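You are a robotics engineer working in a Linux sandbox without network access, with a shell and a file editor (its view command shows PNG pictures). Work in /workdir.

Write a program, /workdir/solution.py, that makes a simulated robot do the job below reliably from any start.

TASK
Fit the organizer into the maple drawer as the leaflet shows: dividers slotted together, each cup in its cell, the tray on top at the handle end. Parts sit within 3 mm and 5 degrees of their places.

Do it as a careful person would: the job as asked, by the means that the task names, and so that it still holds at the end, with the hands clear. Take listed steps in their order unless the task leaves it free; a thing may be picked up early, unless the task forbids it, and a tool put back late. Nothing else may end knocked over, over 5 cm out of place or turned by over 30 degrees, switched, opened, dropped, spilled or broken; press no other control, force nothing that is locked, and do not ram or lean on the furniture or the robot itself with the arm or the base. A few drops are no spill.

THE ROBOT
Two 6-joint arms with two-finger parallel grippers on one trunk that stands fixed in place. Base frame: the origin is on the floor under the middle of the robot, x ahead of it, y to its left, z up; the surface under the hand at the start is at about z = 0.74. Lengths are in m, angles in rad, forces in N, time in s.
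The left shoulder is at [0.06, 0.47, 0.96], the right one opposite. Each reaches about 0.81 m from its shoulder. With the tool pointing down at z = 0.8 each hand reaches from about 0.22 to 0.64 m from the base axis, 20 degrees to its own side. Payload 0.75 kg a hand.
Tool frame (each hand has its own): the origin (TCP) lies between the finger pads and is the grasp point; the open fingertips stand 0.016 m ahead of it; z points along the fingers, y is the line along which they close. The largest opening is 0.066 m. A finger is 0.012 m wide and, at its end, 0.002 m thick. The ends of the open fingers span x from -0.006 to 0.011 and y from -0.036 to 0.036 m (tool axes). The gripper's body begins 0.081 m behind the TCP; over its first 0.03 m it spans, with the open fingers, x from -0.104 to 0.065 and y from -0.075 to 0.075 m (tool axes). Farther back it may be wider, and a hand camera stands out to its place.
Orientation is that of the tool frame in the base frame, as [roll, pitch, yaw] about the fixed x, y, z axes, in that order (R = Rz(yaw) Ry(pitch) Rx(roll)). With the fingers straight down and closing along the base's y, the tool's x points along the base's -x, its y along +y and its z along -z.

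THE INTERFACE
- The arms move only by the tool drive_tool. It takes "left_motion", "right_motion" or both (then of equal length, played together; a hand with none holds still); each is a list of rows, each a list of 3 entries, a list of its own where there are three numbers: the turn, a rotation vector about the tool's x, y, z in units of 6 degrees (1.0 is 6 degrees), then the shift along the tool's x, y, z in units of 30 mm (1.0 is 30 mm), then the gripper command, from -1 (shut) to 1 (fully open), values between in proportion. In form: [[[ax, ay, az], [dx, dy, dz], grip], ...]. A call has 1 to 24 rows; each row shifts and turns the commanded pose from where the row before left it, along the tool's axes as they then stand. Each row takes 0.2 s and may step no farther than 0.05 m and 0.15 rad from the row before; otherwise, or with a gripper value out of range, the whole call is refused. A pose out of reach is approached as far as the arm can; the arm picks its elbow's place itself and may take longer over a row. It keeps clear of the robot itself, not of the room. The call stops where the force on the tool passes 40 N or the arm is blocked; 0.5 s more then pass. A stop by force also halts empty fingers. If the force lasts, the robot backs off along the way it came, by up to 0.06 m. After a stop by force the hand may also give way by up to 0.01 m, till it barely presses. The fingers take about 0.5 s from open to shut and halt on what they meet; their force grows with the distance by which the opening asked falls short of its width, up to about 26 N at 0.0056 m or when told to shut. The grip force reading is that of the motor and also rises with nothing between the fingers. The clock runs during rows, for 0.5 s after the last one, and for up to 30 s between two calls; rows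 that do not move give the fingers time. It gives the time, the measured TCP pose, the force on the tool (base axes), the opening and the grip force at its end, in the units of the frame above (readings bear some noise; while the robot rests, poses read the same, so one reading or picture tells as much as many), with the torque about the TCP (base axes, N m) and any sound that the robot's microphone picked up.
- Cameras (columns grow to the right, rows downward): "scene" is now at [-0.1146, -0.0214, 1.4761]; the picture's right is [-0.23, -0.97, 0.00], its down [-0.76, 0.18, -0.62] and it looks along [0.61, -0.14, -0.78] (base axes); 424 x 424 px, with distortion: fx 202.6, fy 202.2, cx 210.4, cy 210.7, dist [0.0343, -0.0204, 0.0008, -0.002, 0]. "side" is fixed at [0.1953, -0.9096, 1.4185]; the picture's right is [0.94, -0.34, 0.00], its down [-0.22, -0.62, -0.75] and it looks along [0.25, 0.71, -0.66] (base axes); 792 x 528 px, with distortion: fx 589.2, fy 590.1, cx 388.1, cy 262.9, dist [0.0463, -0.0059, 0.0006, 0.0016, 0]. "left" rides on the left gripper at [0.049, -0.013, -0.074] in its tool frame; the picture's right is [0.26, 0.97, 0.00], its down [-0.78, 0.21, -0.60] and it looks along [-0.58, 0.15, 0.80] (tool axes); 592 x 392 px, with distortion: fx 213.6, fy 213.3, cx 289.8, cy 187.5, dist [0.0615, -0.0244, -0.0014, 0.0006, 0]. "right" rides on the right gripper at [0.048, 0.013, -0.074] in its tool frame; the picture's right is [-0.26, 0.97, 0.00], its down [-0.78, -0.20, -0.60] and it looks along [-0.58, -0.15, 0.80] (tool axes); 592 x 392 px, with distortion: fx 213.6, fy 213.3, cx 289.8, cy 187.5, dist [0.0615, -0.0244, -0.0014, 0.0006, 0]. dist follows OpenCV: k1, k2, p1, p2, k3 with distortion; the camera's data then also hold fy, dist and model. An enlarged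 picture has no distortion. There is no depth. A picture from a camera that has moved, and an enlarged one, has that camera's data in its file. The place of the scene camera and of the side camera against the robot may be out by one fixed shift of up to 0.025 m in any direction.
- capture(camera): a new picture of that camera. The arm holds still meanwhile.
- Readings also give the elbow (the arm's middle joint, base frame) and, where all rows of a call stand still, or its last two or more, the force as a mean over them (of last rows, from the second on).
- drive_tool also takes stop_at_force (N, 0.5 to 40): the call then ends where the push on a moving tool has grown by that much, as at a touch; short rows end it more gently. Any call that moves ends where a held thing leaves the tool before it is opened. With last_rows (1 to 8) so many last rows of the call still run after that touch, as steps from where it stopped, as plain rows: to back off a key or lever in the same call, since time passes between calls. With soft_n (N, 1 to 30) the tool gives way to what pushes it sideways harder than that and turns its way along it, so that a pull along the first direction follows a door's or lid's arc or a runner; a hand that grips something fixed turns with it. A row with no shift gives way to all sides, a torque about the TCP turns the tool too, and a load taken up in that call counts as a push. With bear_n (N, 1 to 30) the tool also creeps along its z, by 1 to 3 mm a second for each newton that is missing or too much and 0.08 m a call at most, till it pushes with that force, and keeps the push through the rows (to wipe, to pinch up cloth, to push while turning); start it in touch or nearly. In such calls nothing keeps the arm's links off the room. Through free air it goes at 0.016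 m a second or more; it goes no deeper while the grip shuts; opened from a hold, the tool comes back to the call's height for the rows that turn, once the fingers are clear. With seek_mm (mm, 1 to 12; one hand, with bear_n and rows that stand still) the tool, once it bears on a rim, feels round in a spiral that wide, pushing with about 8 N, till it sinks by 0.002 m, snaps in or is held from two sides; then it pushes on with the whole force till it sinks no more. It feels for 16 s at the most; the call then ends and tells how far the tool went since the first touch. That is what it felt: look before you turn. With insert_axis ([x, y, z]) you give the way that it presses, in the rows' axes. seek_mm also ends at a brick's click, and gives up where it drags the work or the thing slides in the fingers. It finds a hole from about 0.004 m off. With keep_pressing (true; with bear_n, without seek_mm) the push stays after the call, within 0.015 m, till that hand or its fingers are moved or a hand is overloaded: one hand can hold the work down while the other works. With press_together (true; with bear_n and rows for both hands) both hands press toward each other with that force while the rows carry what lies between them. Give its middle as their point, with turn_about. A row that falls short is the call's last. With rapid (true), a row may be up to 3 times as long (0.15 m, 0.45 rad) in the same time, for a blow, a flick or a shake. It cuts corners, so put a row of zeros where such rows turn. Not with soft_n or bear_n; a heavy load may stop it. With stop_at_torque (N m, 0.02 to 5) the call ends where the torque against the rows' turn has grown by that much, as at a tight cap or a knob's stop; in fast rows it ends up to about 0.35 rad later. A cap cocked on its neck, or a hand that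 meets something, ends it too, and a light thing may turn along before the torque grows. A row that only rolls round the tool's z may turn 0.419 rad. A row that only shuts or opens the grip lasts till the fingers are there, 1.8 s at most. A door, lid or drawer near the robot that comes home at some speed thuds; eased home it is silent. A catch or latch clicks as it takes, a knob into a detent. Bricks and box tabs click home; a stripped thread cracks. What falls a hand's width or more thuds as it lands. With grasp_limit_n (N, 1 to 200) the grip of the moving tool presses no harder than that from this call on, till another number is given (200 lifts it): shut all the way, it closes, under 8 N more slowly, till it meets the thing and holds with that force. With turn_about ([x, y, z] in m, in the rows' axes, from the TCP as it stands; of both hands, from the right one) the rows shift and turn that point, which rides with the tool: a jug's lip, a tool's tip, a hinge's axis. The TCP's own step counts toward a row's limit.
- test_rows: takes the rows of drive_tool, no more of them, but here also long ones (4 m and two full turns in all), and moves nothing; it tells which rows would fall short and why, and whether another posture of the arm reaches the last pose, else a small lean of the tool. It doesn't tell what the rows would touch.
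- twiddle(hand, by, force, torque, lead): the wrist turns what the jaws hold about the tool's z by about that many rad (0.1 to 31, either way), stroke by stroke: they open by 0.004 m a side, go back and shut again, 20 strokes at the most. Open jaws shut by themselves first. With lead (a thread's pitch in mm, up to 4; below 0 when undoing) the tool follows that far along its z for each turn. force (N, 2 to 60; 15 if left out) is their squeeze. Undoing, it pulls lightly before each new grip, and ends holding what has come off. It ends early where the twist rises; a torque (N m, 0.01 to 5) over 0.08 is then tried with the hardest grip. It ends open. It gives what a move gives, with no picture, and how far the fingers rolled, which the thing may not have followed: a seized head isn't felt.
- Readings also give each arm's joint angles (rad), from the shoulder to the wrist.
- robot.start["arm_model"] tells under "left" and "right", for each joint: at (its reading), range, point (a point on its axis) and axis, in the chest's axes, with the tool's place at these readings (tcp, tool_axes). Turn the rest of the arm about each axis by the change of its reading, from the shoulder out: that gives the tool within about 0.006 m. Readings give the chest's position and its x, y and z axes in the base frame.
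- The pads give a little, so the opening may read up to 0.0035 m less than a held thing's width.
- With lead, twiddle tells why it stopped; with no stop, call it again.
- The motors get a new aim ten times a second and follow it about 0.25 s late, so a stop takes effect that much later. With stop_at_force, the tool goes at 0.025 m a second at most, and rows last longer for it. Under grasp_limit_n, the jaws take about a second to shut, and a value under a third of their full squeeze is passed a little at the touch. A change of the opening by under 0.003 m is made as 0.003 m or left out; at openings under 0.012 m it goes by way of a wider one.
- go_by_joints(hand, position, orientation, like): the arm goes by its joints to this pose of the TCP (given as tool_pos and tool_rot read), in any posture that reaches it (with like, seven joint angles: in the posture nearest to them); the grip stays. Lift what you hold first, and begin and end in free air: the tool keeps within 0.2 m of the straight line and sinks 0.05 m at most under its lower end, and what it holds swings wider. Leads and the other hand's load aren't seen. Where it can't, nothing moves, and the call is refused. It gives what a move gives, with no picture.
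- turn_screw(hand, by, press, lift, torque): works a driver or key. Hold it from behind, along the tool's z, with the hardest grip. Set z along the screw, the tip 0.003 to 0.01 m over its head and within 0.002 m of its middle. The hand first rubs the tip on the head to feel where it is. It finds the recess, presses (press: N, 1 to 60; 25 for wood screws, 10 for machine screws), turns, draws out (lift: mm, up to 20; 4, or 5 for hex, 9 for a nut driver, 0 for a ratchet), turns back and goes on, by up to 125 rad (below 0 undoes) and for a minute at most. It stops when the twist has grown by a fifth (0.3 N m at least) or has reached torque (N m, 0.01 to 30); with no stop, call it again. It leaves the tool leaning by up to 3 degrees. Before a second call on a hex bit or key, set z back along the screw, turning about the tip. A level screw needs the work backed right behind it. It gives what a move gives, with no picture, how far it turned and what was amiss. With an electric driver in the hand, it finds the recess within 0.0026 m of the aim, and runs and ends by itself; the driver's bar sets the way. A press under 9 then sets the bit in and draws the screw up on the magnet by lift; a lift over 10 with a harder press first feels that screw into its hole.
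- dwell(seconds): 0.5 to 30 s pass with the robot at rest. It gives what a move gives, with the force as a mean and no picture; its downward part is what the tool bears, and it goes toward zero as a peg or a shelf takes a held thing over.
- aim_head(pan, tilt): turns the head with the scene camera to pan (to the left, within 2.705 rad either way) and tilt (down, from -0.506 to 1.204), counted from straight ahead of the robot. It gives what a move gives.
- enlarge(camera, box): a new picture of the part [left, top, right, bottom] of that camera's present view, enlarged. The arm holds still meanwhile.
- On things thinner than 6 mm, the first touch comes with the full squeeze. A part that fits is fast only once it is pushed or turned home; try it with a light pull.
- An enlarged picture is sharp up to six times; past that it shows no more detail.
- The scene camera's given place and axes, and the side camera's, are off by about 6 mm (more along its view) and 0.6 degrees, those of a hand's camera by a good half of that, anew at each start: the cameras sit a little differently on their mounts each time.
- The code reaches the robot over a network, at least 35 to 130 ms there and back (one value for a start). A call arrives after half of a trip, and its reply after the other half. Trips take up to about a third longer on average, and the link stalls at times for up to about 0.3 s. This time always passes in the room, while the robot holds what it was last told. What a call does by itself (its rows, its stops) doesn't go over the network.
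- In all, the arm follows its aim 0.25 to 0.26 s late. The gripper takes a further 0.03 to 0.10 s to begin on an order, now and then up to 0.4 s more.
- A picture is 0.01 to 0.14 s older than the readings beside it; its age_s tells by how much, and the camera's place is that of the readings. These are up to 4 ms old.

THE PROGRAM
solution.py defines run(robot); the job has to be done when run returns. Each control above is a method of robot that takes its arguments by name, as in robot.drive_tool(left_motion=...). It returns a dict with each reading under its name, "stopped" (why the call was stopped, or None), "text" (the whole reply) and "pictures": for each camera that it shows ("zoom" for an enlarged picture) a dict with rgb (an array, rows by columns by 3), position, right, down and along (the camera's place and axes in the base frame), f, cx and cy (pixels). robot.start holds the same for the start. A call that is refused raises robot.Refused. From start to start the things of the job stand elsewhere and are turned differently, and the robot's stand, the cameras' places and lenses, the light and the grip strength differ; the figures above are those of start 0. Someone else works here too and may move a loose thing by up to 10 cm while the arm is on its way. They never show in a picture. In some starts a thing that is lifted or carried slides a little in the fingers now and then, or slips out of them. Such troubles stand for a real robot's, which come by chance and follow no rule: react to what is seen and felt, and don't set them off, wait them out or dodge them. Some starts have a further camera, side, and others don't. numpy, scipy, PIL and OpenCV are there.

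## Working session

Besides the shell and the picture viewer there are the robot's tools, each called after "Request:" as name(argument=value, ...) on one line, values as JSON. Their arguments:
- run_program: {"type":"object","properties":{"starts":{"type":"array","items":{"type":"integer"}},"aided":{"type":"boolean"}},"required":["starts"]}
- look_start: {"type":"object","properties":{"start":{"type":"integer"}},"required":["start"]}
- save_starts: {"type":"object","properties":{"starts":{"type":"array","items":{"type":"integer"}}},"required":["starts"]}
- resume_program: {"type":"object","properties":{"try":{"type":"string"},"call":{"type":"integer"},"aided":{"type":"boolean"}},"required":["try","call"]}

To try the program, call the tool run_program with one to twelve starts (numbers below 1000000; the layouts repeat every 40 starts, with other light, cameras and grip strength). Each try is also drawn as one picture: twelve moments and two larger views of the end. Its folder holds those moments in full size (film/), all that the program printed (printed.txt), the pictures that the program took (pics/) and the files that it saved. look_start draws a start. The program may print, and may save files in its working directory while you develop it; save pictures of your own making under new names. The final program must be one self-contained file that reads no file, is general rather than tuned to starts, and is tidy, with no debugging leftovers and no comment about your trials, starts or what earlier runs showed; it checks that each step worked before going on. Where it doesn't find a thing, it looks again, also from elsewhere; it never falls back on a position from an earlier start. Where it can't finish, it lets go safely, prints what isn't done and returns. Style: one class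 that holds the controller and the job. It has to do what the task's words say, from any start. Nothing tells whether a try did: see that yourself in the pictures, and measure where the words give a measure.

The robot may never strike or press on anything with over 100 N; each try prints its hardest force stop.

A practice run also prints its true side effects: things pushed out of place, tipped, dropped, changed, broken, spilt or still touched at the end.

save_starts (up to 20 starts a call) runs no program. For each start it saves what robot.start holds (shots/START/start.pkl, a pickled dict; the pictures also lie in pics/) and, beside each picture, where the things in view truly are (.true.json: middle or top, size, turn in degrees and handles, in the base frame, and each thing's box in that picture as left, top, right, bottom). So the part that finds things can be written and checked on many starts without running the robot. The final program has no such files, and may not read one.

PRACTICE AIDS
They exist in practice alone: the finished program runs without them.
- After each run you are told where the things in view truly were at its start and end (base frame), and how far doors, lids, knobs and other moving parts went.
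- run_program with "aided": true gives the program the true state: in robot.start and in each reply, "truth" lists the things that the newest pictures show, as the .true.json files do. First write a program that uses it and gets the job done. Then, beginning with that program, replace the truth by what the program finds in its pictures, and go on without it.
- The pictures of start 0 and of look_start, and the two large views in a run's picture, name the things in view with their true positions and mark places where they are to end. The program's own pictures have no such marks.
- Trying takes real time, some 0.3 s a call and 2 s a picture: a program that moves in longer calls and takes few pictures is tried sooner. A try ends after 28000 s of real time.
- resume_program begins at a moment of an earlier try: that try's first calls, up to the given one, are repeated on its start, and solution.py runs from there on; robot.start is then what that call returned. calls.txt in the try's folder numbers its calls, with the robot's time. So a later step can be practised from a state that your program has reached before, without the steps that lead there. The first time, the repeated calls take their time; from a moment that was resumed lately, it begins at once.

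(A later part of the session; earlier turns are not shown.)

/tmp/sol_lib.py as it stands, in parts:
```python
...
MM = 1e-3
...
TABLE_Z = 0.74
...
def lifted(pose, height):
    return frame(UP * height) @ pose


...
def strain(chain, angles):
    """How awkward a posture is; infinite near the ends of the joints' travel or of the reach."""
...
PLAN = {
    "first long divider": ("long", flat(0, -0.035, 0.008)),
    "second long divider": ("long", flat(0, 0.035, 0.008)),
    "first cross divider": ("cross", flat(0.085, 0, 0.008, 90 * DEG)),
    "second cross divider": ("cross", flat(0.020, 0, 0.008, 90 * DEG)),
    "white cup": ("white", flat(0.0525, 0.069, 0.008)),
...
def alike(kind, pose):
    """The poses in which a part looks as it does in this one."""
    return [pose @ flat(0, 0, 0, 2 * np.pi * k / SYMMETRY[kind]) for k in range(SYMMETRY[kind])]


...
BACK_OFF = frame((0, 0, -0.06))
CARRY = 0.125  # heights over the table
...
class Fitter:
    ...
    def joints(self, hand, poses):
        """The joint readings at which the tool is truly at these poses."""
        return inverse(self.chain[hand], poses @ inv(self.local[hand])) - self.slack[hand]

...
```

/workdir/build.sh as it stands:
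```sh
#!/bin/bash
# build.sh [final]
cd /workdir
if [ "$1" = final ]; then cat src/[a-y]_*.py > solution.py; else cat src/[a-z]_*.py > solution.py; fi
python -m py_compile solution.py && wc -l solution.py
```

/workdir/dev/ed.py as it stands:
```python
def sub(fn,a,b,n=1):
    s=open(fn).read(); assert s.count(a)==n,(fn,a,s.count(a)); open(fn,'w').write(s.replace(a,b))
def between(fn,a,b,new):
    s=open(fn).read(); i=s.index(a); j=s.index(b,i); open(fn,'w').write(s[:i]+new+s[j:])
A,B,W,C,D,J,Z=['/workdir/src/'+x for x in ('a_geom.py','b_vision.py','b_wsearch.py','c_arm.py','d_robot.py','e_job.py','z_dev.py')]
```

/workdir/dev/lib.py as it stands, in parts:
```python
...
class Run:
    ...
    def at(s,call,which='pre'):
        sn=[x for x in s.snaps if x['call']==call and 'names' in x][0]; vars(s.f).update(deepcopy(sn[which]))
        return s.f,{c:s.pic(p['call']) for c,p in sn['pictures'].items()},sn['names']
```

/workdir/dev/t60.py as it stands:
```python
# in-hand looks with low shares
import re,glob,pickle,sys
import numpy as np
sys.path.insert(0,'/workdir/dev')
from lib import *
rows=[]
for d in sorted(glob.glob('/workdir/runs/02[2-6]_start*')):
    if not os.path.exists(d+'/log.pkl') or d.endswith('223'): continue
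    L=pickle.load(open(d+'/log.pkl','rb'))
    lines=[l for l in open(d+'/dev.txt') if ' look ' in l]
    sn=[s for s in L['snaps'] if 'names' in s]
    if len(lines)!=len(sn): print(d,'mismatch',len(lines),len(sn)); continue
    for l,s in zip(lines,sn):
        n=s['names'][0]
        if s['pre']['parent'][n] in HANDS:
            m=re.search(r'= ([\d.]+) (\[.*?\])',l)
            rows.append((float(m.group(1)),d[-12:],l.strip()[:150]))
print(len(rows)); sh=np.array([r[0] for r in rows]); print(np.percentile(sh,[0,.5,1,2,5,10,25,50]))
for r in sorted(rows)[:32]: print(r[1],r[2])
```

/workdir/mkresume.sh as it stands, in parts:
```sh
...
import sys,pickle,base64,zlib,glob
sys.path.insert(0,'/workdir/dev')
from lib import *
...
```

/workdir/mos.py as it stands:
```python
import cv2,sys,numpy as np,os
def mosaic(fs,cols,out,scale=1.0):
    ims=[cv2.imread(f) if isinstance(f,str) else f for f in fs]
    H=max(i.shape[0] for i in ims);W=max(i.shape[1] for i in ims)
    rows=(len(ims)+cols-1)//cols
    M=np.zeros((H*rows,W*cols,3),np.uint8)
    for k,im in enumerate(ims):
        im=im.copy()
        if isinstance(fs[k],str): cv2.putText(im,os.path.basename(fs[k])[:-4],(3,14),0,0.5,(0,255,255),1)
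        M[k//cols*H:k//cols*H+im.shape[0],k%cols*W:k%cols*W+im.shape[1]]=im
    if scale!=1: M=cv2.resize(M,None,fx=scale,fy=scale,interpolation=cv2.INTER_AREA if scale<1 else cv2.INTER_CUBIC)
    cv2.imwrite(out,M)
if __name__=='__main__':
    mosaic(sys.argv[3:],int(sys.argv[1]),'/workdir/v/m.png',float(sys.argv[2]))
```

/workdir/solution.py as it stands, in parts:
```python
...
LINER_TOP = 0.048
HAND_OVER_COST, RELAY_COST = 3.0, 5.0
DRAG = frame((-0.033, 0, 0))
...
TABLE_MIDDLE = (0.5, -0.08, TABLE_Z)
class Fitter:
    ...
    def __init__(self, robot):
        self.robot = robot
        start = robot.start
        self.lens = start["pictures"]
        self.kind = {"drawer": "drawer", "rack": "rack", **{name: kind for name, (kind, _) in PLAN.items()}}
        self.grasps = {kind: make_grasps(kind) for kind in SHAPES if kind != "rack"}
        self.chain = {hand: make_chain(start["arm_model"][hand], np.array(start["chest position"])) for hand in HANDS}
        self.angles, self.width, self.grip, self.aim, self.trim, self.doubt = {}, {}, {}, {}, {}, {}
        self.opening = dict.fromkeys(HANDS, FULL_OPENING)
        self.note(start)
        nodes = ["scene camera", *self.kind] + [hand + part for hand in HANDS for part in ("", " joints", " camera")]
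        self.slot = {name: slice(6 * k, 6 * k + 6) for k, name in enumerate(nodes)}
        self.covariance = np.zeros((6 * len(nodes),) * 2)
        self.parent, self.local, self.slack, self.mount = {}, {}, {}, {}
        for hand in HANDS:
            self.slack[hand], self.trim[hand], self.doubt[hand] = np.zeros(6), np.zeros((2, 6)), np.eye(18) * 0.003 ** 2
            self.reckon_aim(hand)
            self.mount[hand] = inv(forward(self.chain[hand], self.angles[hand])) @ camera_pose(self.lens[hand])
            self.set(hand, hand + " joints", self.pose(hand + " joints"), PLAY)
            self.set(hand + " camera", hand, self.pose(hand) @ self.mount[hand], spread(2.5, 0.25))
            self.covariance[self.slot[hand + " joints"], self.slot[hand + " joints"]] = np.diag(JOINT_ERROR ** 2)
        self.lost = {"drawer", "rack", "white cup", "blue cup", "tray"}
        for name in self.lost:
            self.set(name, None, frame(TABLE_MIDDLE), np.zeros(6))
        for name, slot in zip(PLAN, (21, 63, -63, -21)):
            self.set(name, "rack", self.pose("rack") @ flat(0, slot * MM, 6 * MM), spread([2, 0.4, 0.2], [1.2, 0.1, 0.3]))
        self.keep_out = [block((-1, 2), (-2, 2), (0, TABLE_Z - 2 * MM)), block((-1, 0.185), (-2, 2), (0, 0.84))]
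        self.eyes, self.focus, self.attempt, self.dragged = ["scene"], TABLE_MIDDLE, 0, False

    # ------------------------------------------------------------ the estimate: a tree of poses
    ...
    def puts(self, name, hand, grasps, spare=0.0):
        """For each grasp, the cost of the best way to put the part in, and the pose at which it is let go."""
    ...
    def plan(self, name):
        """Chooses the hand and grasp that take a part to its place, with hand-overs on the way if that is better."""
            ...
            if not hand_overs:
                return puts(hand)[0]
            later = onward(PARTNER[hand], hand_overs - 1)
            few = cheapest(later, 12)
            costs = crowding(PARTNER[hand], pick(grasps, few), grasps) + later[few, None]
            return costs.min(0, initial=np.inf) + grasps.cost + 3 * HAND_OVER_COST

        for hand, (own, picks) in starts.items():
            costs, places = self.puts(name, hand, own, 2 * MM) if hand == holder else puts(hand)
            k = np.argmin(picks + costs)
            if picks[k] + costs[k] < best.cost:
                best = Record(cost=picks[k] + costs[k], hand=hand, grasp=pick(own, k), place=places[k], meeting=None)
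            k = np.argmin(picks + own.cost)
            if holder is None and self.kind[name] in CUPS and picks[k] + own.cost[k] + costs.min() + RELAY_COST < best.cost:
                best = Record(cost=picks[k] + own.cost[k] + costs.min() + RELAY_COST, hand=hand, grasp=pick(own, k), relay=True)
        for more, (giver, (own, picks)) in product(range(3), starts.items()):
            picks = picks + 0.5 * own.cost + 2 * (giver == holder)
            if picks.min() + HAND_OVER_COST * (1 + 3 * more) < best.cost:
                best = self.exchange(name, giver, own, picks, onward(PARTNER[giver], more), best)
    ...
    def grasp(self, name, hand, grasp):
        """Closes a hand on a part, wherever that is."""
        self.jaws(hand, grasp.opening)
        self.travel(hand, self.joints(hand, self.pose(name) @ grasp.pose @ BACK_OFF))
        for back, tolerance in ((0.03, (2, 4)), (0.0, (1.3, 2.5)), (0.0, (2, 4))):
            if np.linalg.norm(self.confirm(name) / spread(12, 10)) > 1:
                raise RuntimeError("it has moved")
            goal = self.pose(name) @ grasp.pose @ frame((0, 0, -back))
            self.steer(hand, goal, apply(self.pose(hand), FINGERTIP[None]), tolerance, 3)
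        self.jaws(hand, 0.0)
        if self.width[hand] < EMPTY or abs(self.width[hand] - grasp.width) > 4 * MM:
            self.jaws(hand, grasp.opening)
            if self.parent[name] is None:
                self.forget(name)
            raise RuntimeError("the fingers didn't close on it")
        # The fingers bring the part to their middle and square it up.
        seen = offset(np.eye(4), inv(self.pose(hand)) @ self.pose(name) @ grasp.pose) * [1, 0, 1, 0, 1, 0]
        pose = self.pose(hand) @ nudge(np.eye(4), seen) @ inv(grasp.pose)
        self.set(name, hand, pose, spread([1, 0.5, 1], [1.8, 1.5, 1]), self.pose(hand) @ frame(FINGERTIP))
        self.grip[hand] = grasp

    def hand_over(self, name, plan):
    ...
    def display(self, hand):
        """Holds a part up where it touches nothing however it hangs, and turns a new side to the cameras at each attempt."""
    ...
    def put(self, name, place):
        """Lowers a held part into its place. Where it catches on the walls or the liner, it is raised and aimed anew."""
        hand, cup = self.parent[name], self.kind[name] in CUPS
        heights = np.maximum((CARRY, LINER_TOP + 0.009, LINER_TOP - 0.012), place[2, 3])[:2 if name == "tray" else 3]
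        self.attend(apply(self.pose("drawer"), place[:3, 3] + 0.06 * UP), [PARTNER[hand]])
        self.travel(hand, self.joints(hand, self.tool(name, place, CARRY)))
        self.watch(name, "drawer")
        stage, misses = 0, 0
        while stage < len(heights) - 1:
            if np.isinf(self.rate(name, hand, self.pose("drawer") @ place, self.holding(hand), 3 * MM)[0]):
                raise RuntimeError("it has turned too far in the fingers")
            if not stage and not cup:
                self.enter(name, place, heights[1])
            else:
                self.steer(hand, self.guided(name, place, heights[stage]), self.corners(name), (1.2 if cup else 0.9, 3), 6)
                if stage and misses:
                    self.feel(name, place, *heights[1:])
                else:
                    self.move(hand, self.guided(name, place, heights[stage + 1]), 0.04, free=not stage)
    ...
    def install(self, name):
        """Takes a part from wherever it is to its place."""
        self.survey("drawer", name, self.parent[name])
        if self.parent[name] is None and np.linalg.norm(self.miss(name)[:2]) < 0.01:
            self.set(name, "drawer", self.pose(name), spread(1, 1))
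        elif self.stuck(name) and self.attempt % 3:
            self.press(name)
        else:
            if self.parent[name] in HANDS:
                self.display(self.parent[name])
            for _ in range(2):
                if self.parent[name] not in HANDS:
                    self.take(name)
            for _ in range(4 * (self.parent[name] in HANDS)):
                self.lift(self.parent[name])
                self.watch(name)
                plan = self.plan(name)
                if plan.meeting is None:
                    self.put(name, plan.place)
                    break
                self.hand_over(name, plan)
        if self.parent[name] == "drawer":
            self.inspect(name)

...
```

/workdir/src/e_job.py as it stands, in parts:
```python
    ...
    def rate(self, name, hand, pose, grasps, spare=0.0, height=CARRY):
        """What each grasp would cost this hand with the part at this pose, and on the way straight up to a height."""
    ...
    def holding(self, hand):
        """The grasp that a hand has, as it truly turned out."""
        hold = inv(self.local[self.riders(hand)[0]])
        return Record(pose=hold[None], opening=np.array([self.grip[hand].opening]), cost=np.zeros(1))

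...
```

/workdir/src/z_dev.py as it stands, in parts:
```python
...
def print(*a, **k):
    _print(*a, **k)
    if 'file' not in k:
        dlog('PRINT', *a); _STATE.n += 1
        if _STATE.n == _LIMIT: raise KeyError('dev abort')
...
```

```bash
cd /workdir && cat /tmp/e029.txt >> dev/ends.txt; cat > dev/t62.py <<'EOF'
from lib import *
R=Run('029_start237')
for call in (330,336,343,349,354):
    f,pics,names=R.at(call,'post'); n=names[0]; hand=f.parent[n]; g=f.holding(hand)
    for place in alike(*PLAN[n]):
        pose=f.pose('drawer')@place; tools=pose@g.pose
        stops=np.array([tools, tools @ BACK_OFF, lifted(tools, TABLE_Z + CARRY - pose[2, 3])])
        q=f.joints(hand,stops)[:,0]
        if q[:,2].min()>0.3 and abs(q[:,5]).max()<2.9: print(call,strain(f.chain[hand],q),f.rate(n,hand,pose,g,3*MM),q[0],q[1],q[2])
print(f.chain['left'].limits.T)
EOF
cd dev; python t62.py; cd ..; cut -c1-200 runs/029_start237/dev.txt | grep -v ' mv \|jaws\|travel' | tail -8;  cut -c1-200 runs/029_start242/dev.txt | grep -v ' mv \|jaws\|travel' | sed -n '/INSTALL \[.blue/,/PUT/p'
```

```text
330 [0.708 0.083 1.894] [1.028] [ 0.981  1.12   0.709  0.244  0.907 -0.649] [ 0.956  0.923  0.912  0.255  0.907 -0.679] [ 0.981  1.015  0.52   0.204  1.19  -0.563]
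336 [0.896 0.126   inf] [inf] [ 0.983  1.138  0.672  0.232  0.93  -0.637] [ 0.96   0.937  0.885  0.244  0.925 -0.668] [ 0.983  1.047  0.457  0.195  1.226 -0.552]
343 [0.732 0.084 1.934] [1.119] [ 0.982  1.123  0.704  0.24   0.907 -0.645] [ 0.958  0.925  0.911  0.252  0.905 -0.676] [ 0.982  1.019  0.515  0.201  1.19  -0.56 ]
349 [0.835 0.106   inf] [inf] [ 0.984  1.133  0.683  0.235  0.918 -0.643] [ 0.96   0.932  0.896  0.247  0.913 -0.674] [ 0.984  1.036  0.479  0.197  1.209 -0.559]
354 [0.821 0.107   inf] [inf] [ 0.985  1.13   0.686  0.227  0.92  -0.636] [ 0.962  0.931  0.895  0.238  0.917 -0.665] [ 0.985  1.035  0.479  0.19   1.212 -0.553]
[[-3.054 -1.815  0.035 -3.054 -1.833 -3.054]
 [ 3.054  1.222  3.107  3.054  2.199  3.054]]
[611]   look 4.0s slr tray:78/80/88 D:94/89/95 = 0.81 [463, 460, 459] inn [ 1.1 -0.4 -0.8  0.   0.1  0.1]  rel [ 0.5  0.6 -0.3 -0.  -0.   0.1] sd [0.2 0.1 0.2 0.1 0.2 0.1] 
[611] INSPECT ['first cross divider', 'second cross divider', 'white cup', 'blue cup', 'tray'] t=962.1
[616]   look 3.5s slr fcd:75/80/71 D:93/77/88 = 0.72 [389, 390, 398] inn [ 0.  -1.3 -1.  -1.7  0.3 -0.1]  rel [ 0.  -1.2 -1.1 -1.7  0.3 -0.2] sd [0.9 0.3 0.4 0.4 0.3 0.2] 
[616]   look 2.3s slr scd:87/73/64 D:94/76/89 = 0.74 [392, 391, 387] inn [ 0.1  0.2 -0.7  0.7  0.2  0.1]  rel [-0.   0.1 -0.6  0.7  0.2  0.1] sd [0.4 0.3 0.5 0.4 0.4 0.1] 
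[616]   look 3.5s slr wc:90/83/97 D:94/75/89 = 0.90 [419, 419, 416] inn [-0.2  0.1 -0.3  0.   0.1  0. ]  rel [-0.  -0.2 -0.7  0.  -0.1 -0.4] sd [0.3 0.3 0.2 0.2 0.2 0.4] 
[616]   look 3.9s slr bc:92/78/92 D:94/75/89 = 0.87 [406, 406, 403] inn [-0.5  0.   0.   0.   0.3  0.5]  rel [-1.   0.7 -0.7 -0.2  0.3 -0.3] sd [0.3 0.3 0.4 0.3 0.3 0.4] 
[616]   look 8.5s slr tray:78/78/76 D:94/75/89 = 0.76 [449, 450, 447, 457, 446, 444] inn [ 0.1 -0.4 -0.2  0.3  0.1  0.3]  rel [ 0.7  0.2 -0.5  0.2  0.1  0.4] sd [0.2 0.2 0.2 0.1 0.2 0.1] 
[616] PRINT Every part is in its place.
[497] INSTALL ['blue cup'] t=805.6
[502]   look 0.4s slr bc:85/89/94 = 0.88 [85, 86] inn [-0.1  0.1  0.1  0.1 -0.   0.1]  
[502] PLAN blue cup 0.3s cost 3.8 right tip [12.  0. 50.] z [ 0.71  0.   -0.71] w 56 z 0.008
[502] GRASP ['blue cup', 'right'] t=813.7
[506]   look 0.5s slr bc:3/0/10 = 0.00 [-35, -33] inn [0. 0. 0. 0. 0. 0.]  
[506] FORGET ['blue cup'] t=819.0
[506] PRINT blue cup: the blue cup isn't where it was
[508] INSTALL ['blue cup'] t=826.0
[511] LOCATE ['blue cup'] t=826.0
[515]   look 2.3s slr bc:96/73/93 = 0.86 [94, 94, 95, -20] inn [ 0.79 -0.36  0.74]  
[518]   look 0.4s slr bc:94/68/90 = 0.83 [92, 93] inn [-0.4  0.3  0.4  0.   0.   0. ]  
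[518] FORGET ['blue cup'] t=828.7
[518] PRINT blue cup: no way to carry it
[518] INSTALL ['blue cup'] t=828.7
[521] LOCATE ['blue cup'] t=828.7
[524]   look 2.3s slr bc:92/70/96 = 0.86 [95, 93, -28, 97] inn [ 0.79 -0.36  0.74]  
[527]   look 0.3s slr bc:94/70/92 = 0.85 [96, 94] inn [-0.  -0.1 -0.1 -0.   0.   0.1]  
[527] PLAN blue cup 0.5s cost 8.6 right tip [ 0.  0. 44.] z [ 0.71  0.   -0.71] w 55 RELAY
[527] GRASP ['blue cup', 'right'] t=828.7
[531]   look 1.4s slr bc:82/64/99 = 0.82 [76, 84] inn [-1.6  1.6  1.7 -0.  -0.  -0.3]  
[535]   look 0.9s slr bc:86/64/98 = 0.83 [80, 84] inn [ 0.  -0.   0.2 -0.1 -0.   0.1]  
[539]   look 0.7s slr bc:77/50/92 = 0.74 [51, 52] inn [-0.  -0.   0.2  0.1 -0.   0.1]  
[540] SET_DOWN ['blue cup'] t=846.3
[544] LET_GO ['blue cup'] t=859.6
[552]   look 1.6s slr bc:97/96/97 = 0.95 [140, 141] inn [ 1.  -0.9 -1.5 -0.6 -0.4  0.1]  
[552] PLAN blue cup 1.5s cost 1.5 right tip [  8. -26.  44.] z [ 0.  0. -1.] w 3 z 0.008
[552] GRASP ['blue cup', 'right'] t=872.4
[557]   look 2.0s slr bc:93/94/93 = 0.92 [132, 133] inn [-0.6  0.2  0.8 -0.2  0.  -0. ]  
[561]   look 0.8s slr bc:90/93/91 = 0.90 [123, 123] inn [ 0.   0.1  0.1 -0.1 -0.1 -0.1]  
[567]   look 2.8s slr bc:79/88/95 = 0.86 [114, 114] inn [ 0.  -0.1  0.  -0.1 -0.1 -0.1]  
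[572]   look 3.6s slr bc:90/86/89 = 0.87 [104, 104] inn [ 0.4 -1.6 -0.5 -2.  -0.2 -0.1]  
[572] PLAN blue cup 0.0s cost 0.2 right tip [  9. -26.  45.] z [-0.    0.03 -1.  ] w 0 z 0.008
[572] PUT ['blue cup'] t=891.2
```

```bash
cd /workdir && sed -i "s#runs/02\[2-6\]_start\*#runs/029_start*#; s# or d.endswith('223')##; s#\[:32\]#[:14]#" dev/t60.py && python dev/t60.py; for d in runs/029_*; do echo $d $(grep -c 'look.*\[\([-0-9]*, \)\{20,\}' $d/dev.txt) ; done; cut -c1-200 runs/029_start223/dev.txt | grep -v ' mv \|jaws\|travel' | sed -n '/INSTALL \[.first cross/,/PUT/p'
```

```text
828
[0.38  0.43  0.45  0.47  0.544 0.6   0.66  0.725]
029_start239 [304]   look 10.4s slr fcd:28/32/50 D:87/75/82 = 0.38 [244, 243, 253, 249] inn [-0.2  0.1  0.5 -0.   0.8 -0. ]  rel [-0.4 -0.1 30.4  0.1  0.8  0.2] sd
029_start216 [318]   look 3.8s slr fcd:43/54/32 D:91/79/78 = 0.42 [239, 239] inn [ 0.5  0.2 -0.1  0.5 -0.2 -0. ]  rel [ 1.7  0.5 19.6  0.7 -0.4  0. ] sd [0.7 0.3 0
029_start216 [300]   look 13.2s slr fcd:48/57/29 D:91/77/79 = 0.43 [257, 261, 276, 278] inn [ 0.3  0.  -0.4  0.1 -0.4 -0.1]  rel [ 0.4  0.1 48.1  0.3  0.1 -0.3] sd
029_start216 [321]   look 14.5s slr fcd:42/62/27 = 0.43 [12, -24, -23, -34, -10, -29, -16, -19, -12, -21, -6, -14, -5, -14, -13, 11, -35, -20, -33, -13, -30, -13, 
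029_start216 [328]   look 14.2s slr fcd:43/60/28 = 0.43 [9, -19, -14, -28, -15, -20, -8, -15, -7, -9, -6, -13, -7, -8, -9, 11, -29, -22, -32, -8, -30, -11, -17, -7
029_start238 [456]   look 2.3s slr scd:0/64/16 D:91/92/91 = 0.43 [309, 309] inn [-0.6 -0.1  0.1 -0.   0.2  0. ]  rel [-0.7  0.3 10.1  0.1 -0.1 -0. ] sd [1.  0.5 0.
029_start239 [307]   look 20.3s slr fcd:23/50/51 = 0.43 [13, 17, 15, -24, -30, -15, -26, -22, -18, -12, -16, -14, -19, -17, -23, 6, 7, 7, -22, -25, -17, -18, -15, 
029_start234 [177]   look 1.4s slr sld:88/26/19 = 0.44 [15, 8] inn [ 0.  -0.1  0.2 -0.1 -0.1 -0. ]
029_start216 [311]   look 9.4s slr fcd:54/55/31 D:90/71/75 = 0.45 [245, 244, 245, 244] inn [ 0.5 -0.   0.   0.1 -0.2  0.1]  rel [ 1.   0.2 28.1  0.2 -0.2  0.1] sd 
029_start216 [314]   look 29.6s slr fcd:44/62/31 = 0.45 [16, -29, 15, -31, -12, -30, -17, -23, -12, -15, -9, -10, -9, -16, -19, 19, -35, -25, -33, -13, -31, -10, -
029_start216 [325]   look 3.5s slr fcd:56/55/32 D:91/79/80 = 0.45 [239, 240] inn [-0.1 -0.3  0.3 -0.4 -0.2  0.1]  rel [ 1.2  0.4 10.7 -0.2 -0.1  0.1] sd [0.7 0.3 0
029_start238 [443]   look 2.8s slr scd:25/64/29 D:92/92/90 = 0.45 [366, 368] inn [ 0.1 -0.2 -0.2 -0.1 -0.1 -0. ]  rel [ 0.1 -0.  47.1  0.2 -0.  -0.2] sd [0.3 0.3 0
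029_start238 [452]   look 1.8s slr scd:0/58/34 D:92/90/93 = 0.45 [345, 343] inn [ 0.1 -0.1  0.2 -0.1  0.1 -0. ]  rel [-0.4 -0.5 24.5  0.2  0.3 -0. ] sd [0.8 0.4 0.
029_start239 [295]   look 10.5s slr fcd:25/34/65 D:87/72/82 = 0.45 [266, 271, 269, 273] inn [-0.2 -0.  -0.2 -0.1  0.9 -0. ]  rel [-0.2  0.1 47.9  0.1  0.8  0.4] sd
runs/029_start211 0
runs/029_start216 4
runs/029_start223 0
runs/029_start233 0
runs/029_start234 1
runs/029_start235 0
runs/029_start236 0
runs/029_start237 0
runs/029_start238 2
runs/029_start239 2
runs/029_start240 0
runs/029_start242 0
[180] INSTALL ['first cross divider'] t=336.8
[185]   look 2.9s slr rack:87/89/96 fcd:83/76/96 scd:97/87/94 = 0.90 [408, 410] inn [-0.  -0.1  0.   0.   0.   0.1]  
[185] PLAN first cross divider 2.8s cost 4.6 left tip [50.  0. 17.] z [-0.42  0.   -0.91] w 6 > tip [-60.   0.  17.] z [ 0.  0. -1.] w 6 at [ 0.47 -0.02  0.91]
[185] GRASP ['first cross divider', 'left'] t=349.0
[190]   look 3.4s slr rack:81/88/96 fcd:70/82/96 scd:91/89/82 = 0.87 [329, 329] inn [0.3 0.1 0.  0.  0.  0. ]  
[194]   look 2.9s slr rack:81/91/94 fcd:66/71/94 scd:87/83/76 = 0.87 [285, 288] inn [-0.1  0.  -0.   0.   0.   0. ]  
[198]   look 1.6s slr rack:78/80/98 fcd:66/72/96 scd:80/76/91 = 0.84 [248, 247] inn [0.  0.1 0.  0.  0.  0.1]  
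[203]   look 5.0s slr fcd:95/64/72 = 0.76 [105, 105] inn [ 1.2 -0.4 -3.7  0.1 -3.6 -0.1]  
[203] PLAN first cross divider 3.5s cost 5.9 left tip [50.  1. 17.] z [-0.47 -0.   -0.88] w 0 > tip [-60.   0.  17.] z [ 0.  0. -1.] w 6 at [ 0.47 -0.02  0.91]
[203] HAND_OVER ['first cross divider'] t=373.7
[208]   look 2.0s slr fcd:86/65/83 = 0.77 [75, 72] inn [-0.2  0.   0.5  0.   0.2  0. ]  
[208] GRASP ['first cross divider', 'right'] t=384.1
[214]   look 2.5s slr fcd:92/63/87 = 0.80 [70, 70] inn [ 0.3 -0.1 -0.6 -0.1 -0.3  0.1]  
[218]   look 2.4s slr fcd:90/66/75 = 0.76 [71, 70] inn [-0.1  0.   0.5  0.1  0.2  0. ]  
[223]   look 2.7s slr fcd:85/63/85 = 0.77 [75, 75] inn [-0.2 -0.   0.5  0.   0.3  0.1]  
[231]   look 2.8s slr fcd:90/89/84 = 0.87 [90, 89] inn [-1.1  0.1 -0.1  0.2  0.2 -0.2]  
[231] PLAN first cross divider 0.0s cost 0.0 right tip [-61.  -0.  18.] z [ 0. -0. -1.] w 0 z 0.008
[231] PUT ['first cross divider'] t=415.3
```

```bash
cd /workdir && cp -r src src_old12 && cat > /tmp/p4.py <<'EOF'
import sys; sys.path.insert(0,'/workdir/dev')
from ed import *
sub(J,'''            if np.isinf(self.rate(name, hand, self.pose("drawer") @ place, self.holding(hand), 3 * MM)[0]):
                raise RuntimeError("it has turned too far in the fingers")''','''            if np.isinf(self.rate(name, hand, self.pose("drawer") @ place, self.holding(hand), 3 * MM, place[2, 3])[0]):
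                raise RuntimeError("as it now lies in the fingers, the hand can't take it all the way")''')
sub(J,'''            costs, places = self.puts(name, hand, own, 2 * MM) if hand == holder else puts(hand)
''','''            costs, places = self.puts(name, hand, own, 2 * MM) if hand == holder else puts(hand)
            costs = costs + SETBACK_COST * self.setbacks * (hand == holder)
''')
sub(J,"        self.grip[hand] = grasp\n","        self.grip[hand], self.setbacks = grasp, 0\n")
sub(J,'''                self.display(self.parent[name])
''','''                self.setbacks += 1
                self.display(self.parent[name])
''')
sub(D,"HAND_OVER_COST, RELAY_COST = 3.0, 5.0","HAND_OVER_COST, RELAY_COST, SETBACK_COST = 3.0, 5.0, 3.0")
sub(D,'''self.eyes, self.focus, self.attempt, self.dragged = ["scene"], TABLE_MIDDLE, 0, False
''','''self.eyes, self.focus, self.dragged = ["scene"], TABLE_MIDDLE, False
        self.attempt = self.setbacks = 0  # the failures so far with the present part, and with the present grasp
''')
EOF
python /tmp/p4.py && ./build.sh final && awk 'length>130' solution.py; python -m pyflakes solution.py 2>/dev/null; cd dev && timeout 500 python t45.py 0 37 2 23 2>&1 | cut -c1-220 | tail -12; cat > t63.py <<'EOF'
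from lib import *
R=Run('029_start237')
for call in (336,349):
    f,pics,names=R.at(call,'post'); n=names[0]; hand=f.parent[n]
    print([f.rate(n,hand,f.pose('drawer')@p,f.holding(hand),3*MM,p[2,3]) for p in alike(*PLAN[n])])
f,pics,names=R.at(343,'post')
for f.setbacks in range(4):
    p=f.plan(n); print(f.setbacks,round(p.cost,1),p.meeting is None)
EOF
python t63.py
```

```text
1727 solution.py
37 min clear 27 tray put []
2 min clear 27 second long divider put []
23 min clear 16 tray grasp []
[array([0.746]), array([inf])]
[array([0.712]), array([inf])]
0 1.4 True
1 4.4 True
2 6.0 False
3 6.0 False
```

```bash
cd /workdir && cat src/b_wsearch.py; grep -n "#" solution.py | grep -v -- '-----' | cut -c1-170; grep -n "open(\|print(\|import " solution.py
```

```text
def overhead(view, known, material, among, grid=3 * MM):
    """The changes of colour and of a material's tint, by direction, as they would be seen looking straight down.

    The known bodies are struck out; for a search among them, only their edges."""
    eye, axes = view.pose[:3, 3], np.array([[0, -1, 0], [-1, 0, 0], [0, 0, -1.0]])
    (near, far), (right, left) = WORK_AREA + [-0.3, 0.4]
    above = Record(pose=frame(eye, axes), f=(eye[2] - TABLE_Z) / grid, centre=np.array([left - eye[1], far - eye[0]]) / grid)
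    above.free = np.ones((int((far - near) / grid), int((left - right) / grid)), np.uint8)
    pixels = np.dstack(np.indices(above.free.shape)[::-1])
    ground = eye + np.dstack([(pixels - above.centre) / above.f, above.free]) * (eye[2] - TABLE_Z) @ axes
    source = project(view, ground)[0]
    free = cv2.erode(sample(view.free * (view.rgb.max(2) > 0), source), np.ones((5, 5)))
    look = sample(cv2.GaussianBlur(view.look, (0, 0), 0.6), source)
    table = (free > 0) & (np.abs(ground[..., :2] - WORK_AREA.mean(1)) < 0.4 * np.ptp(WORK_AREA, axis=1)).all(2)
    look -= np.median(look[table], 0) if table.any() else 0
    tint = cv2.inRange(look, *map(np.array, TINTS[material])) / 255
    look = cv2.GaussianBlur(np.dstack([look / LOOK_SPREAD, tint]).astype(np.float32), (0, 0), 0.7)
    for shape, pose in known:
        edges = project(above, apply(pose, shape.points))[0].round().astype(np.int32)
        if among:
            cv2.polylines(free, np.stack([edges, edges], 1), False, 0, 2)
        else:
            cv2.fillConvexPoly(free, cv2.convexHull(edges), 0)
    steps = [1.5 * np.array([np.cos(turn), np.sin(turn)]) for turn in np.arange(16) * np.pi / 8]
    above.changes = np.array([sample(look, pixels + step) - sample(look, pixels - step) for step in steps]) * free[..., None]
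    above.changes[..., :3] /= np.sqrt((above.changes[..., :3] ** 2).sum(3, keepdims=True) + 0.15)
    above.material = material
    return above


def scan(view, group, area, turns, reach=30):
    """Scores and level poses, within an area, at which a group of bodies that stand together may be."""
    windows = np.lib.stride_tricks.sliding_window_view(view.changes, (2 * reach + 1,) * 2, (1, 2))
    height = np.mean([apply(pose, shape.corners)[:, 2].max() for shape, pose in group])
    grid = (view.pose[2, 3] - TABLE_Z - 0.7 * height) / view.f
    span = 2 * reach * grid
    counts = np.ceil(np.ptp(area, axis=1) / span)
    cells = [(low + high + span * np.arange(1 - count, count, 2)) / 2 for (low, high), count in zip(area, counts)]
    found = []
    for x, y, yaws in product(*cells, np.array_split(turns, max(int(np.ptp(turns) / 0.35), 1))):
        middle = flat(x, y, TABLE_Z, yaws.mean())
        e = join([outline(view, [(shape, middle @ pose) for shape, pose in group], k, 3, clean=False) for k in range(len(group))])
        e = pick(e, slice(None, None, len(e.point) // 130 + 1))
        change = e.change / LOOK_SPREAD
        change /= np.sqrt((change ** 2).sum(1, keepdims=True) + 0.25)
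        change = np.c_[change, np.diff((e.sides == view.material).astype(int))].astype(np.float32)
        for yaw in yaws if len(change) else ():
            u, v = np.round(project(view, apply(flat(x, y, TABLE_Z, yaw) @ inv(middle), e.point))[0].T).astype(int) - reach
            way = np.round((np.arctan2(*e.normal.T[::-1]) - yaw + yaws.mean()) * 8 / np.pi).astype(int) % 16
            score = np.tensordot(change, windows[way, v.clip(0, windows.shape[1] - 1), u.clip(0, windows.shape[2] - 1)], 2)
            row, column = np.unravel_index(score.argmax(), score.shape)
            found.append((score.max() / len(change), flat(x - (row - reach) * grid, y - (column - reach) * grid, TABLE_Z, yaw)))
    return found


def spots(found, count=4, each=5):
    """The best of scored poses, without near repeats, in bunches by their place."""
    bunches = []
    for score, pose in sorted(found, key=lambda entry: -entry[0])[:150]:
        bunch = next((bunch for bunch in bunches if np.linalg.norm(bunch.poses[0][:3, 3] - pose[:3, 3]) < 0.06), None)
        if bunch is None:
            bunches.append(Record(score=score, poses=[pose]))
        elif score > 0.75 * bunch.score and all(np.abs(offset(pose, other) / spread(20, 15)).max() > 1 for other in bunch.poses):
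            bunch.poses.append(pose)
    return [bunch.poses[:each] for bunch in bunches[:count]]
102:# Brightness, yellowness and blueness of each material's side and top, against the table's.
110:# The bounds within which a material's look lies.
196:# The shares of its edges that pictures must show: to keep a thing that is hard to see, to measure it,
197:# to take it as found, and to search no further.
218:    # Shade warms every colour; the terms in `bright` take that out.
306:    # A rounded edge shows where the line of sight grazes it, or else at its middle.
402:            # The points of one edge share their errors, so each edge counts as two readings.
501:BENT = 0.5  # the elbow's least angle
638:    places = []  # the fingertips' place, the closing axis, the side that the hand comes from, width, opening
705:# Each part's kind and its place in the drawer, in the leaflet's order.
727:# A joint stops short of its aim, and droops, by about this much (rad); the second row is per metre of reach.
734:CARRY = 0.125  # heights over the table
776:        self.attempt = self.setbacks = 0  # the failures so far with the present part, and with the present grasp
1034:        # The part of the arm's error that the joint offsets don't explain changes as the arm moves.
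1108:        # Detours go upward or toward the robot, either all along the way or before and after it.
1265:        # Where the hand can't go all the way, the part is let slide down the rest.
1313:            # Each new attempt favours other grasps.
1350:                # The part stands by the room that is kept for the leaflet, which must then be farther back.
1406:        # The fingers bring the part to their middle and square it up.
7:from collections import Counter
8:from contextlib import suppress
9:from copy import deepcopy
10:from functools import cache, partial
11:from itertools import product
12:from types import SimpleNamespace as Record
14:import cv2
15:import numpy as np
16:from scipy.spatial import cKDTree
17:from scipy.spatial.transform import Rotation
1713:                print(f"{name}: {trouble}")
1723:        print("Not done: " + ", ".join(self.undone()) if self.undone() else "Every part is in its place.")
```

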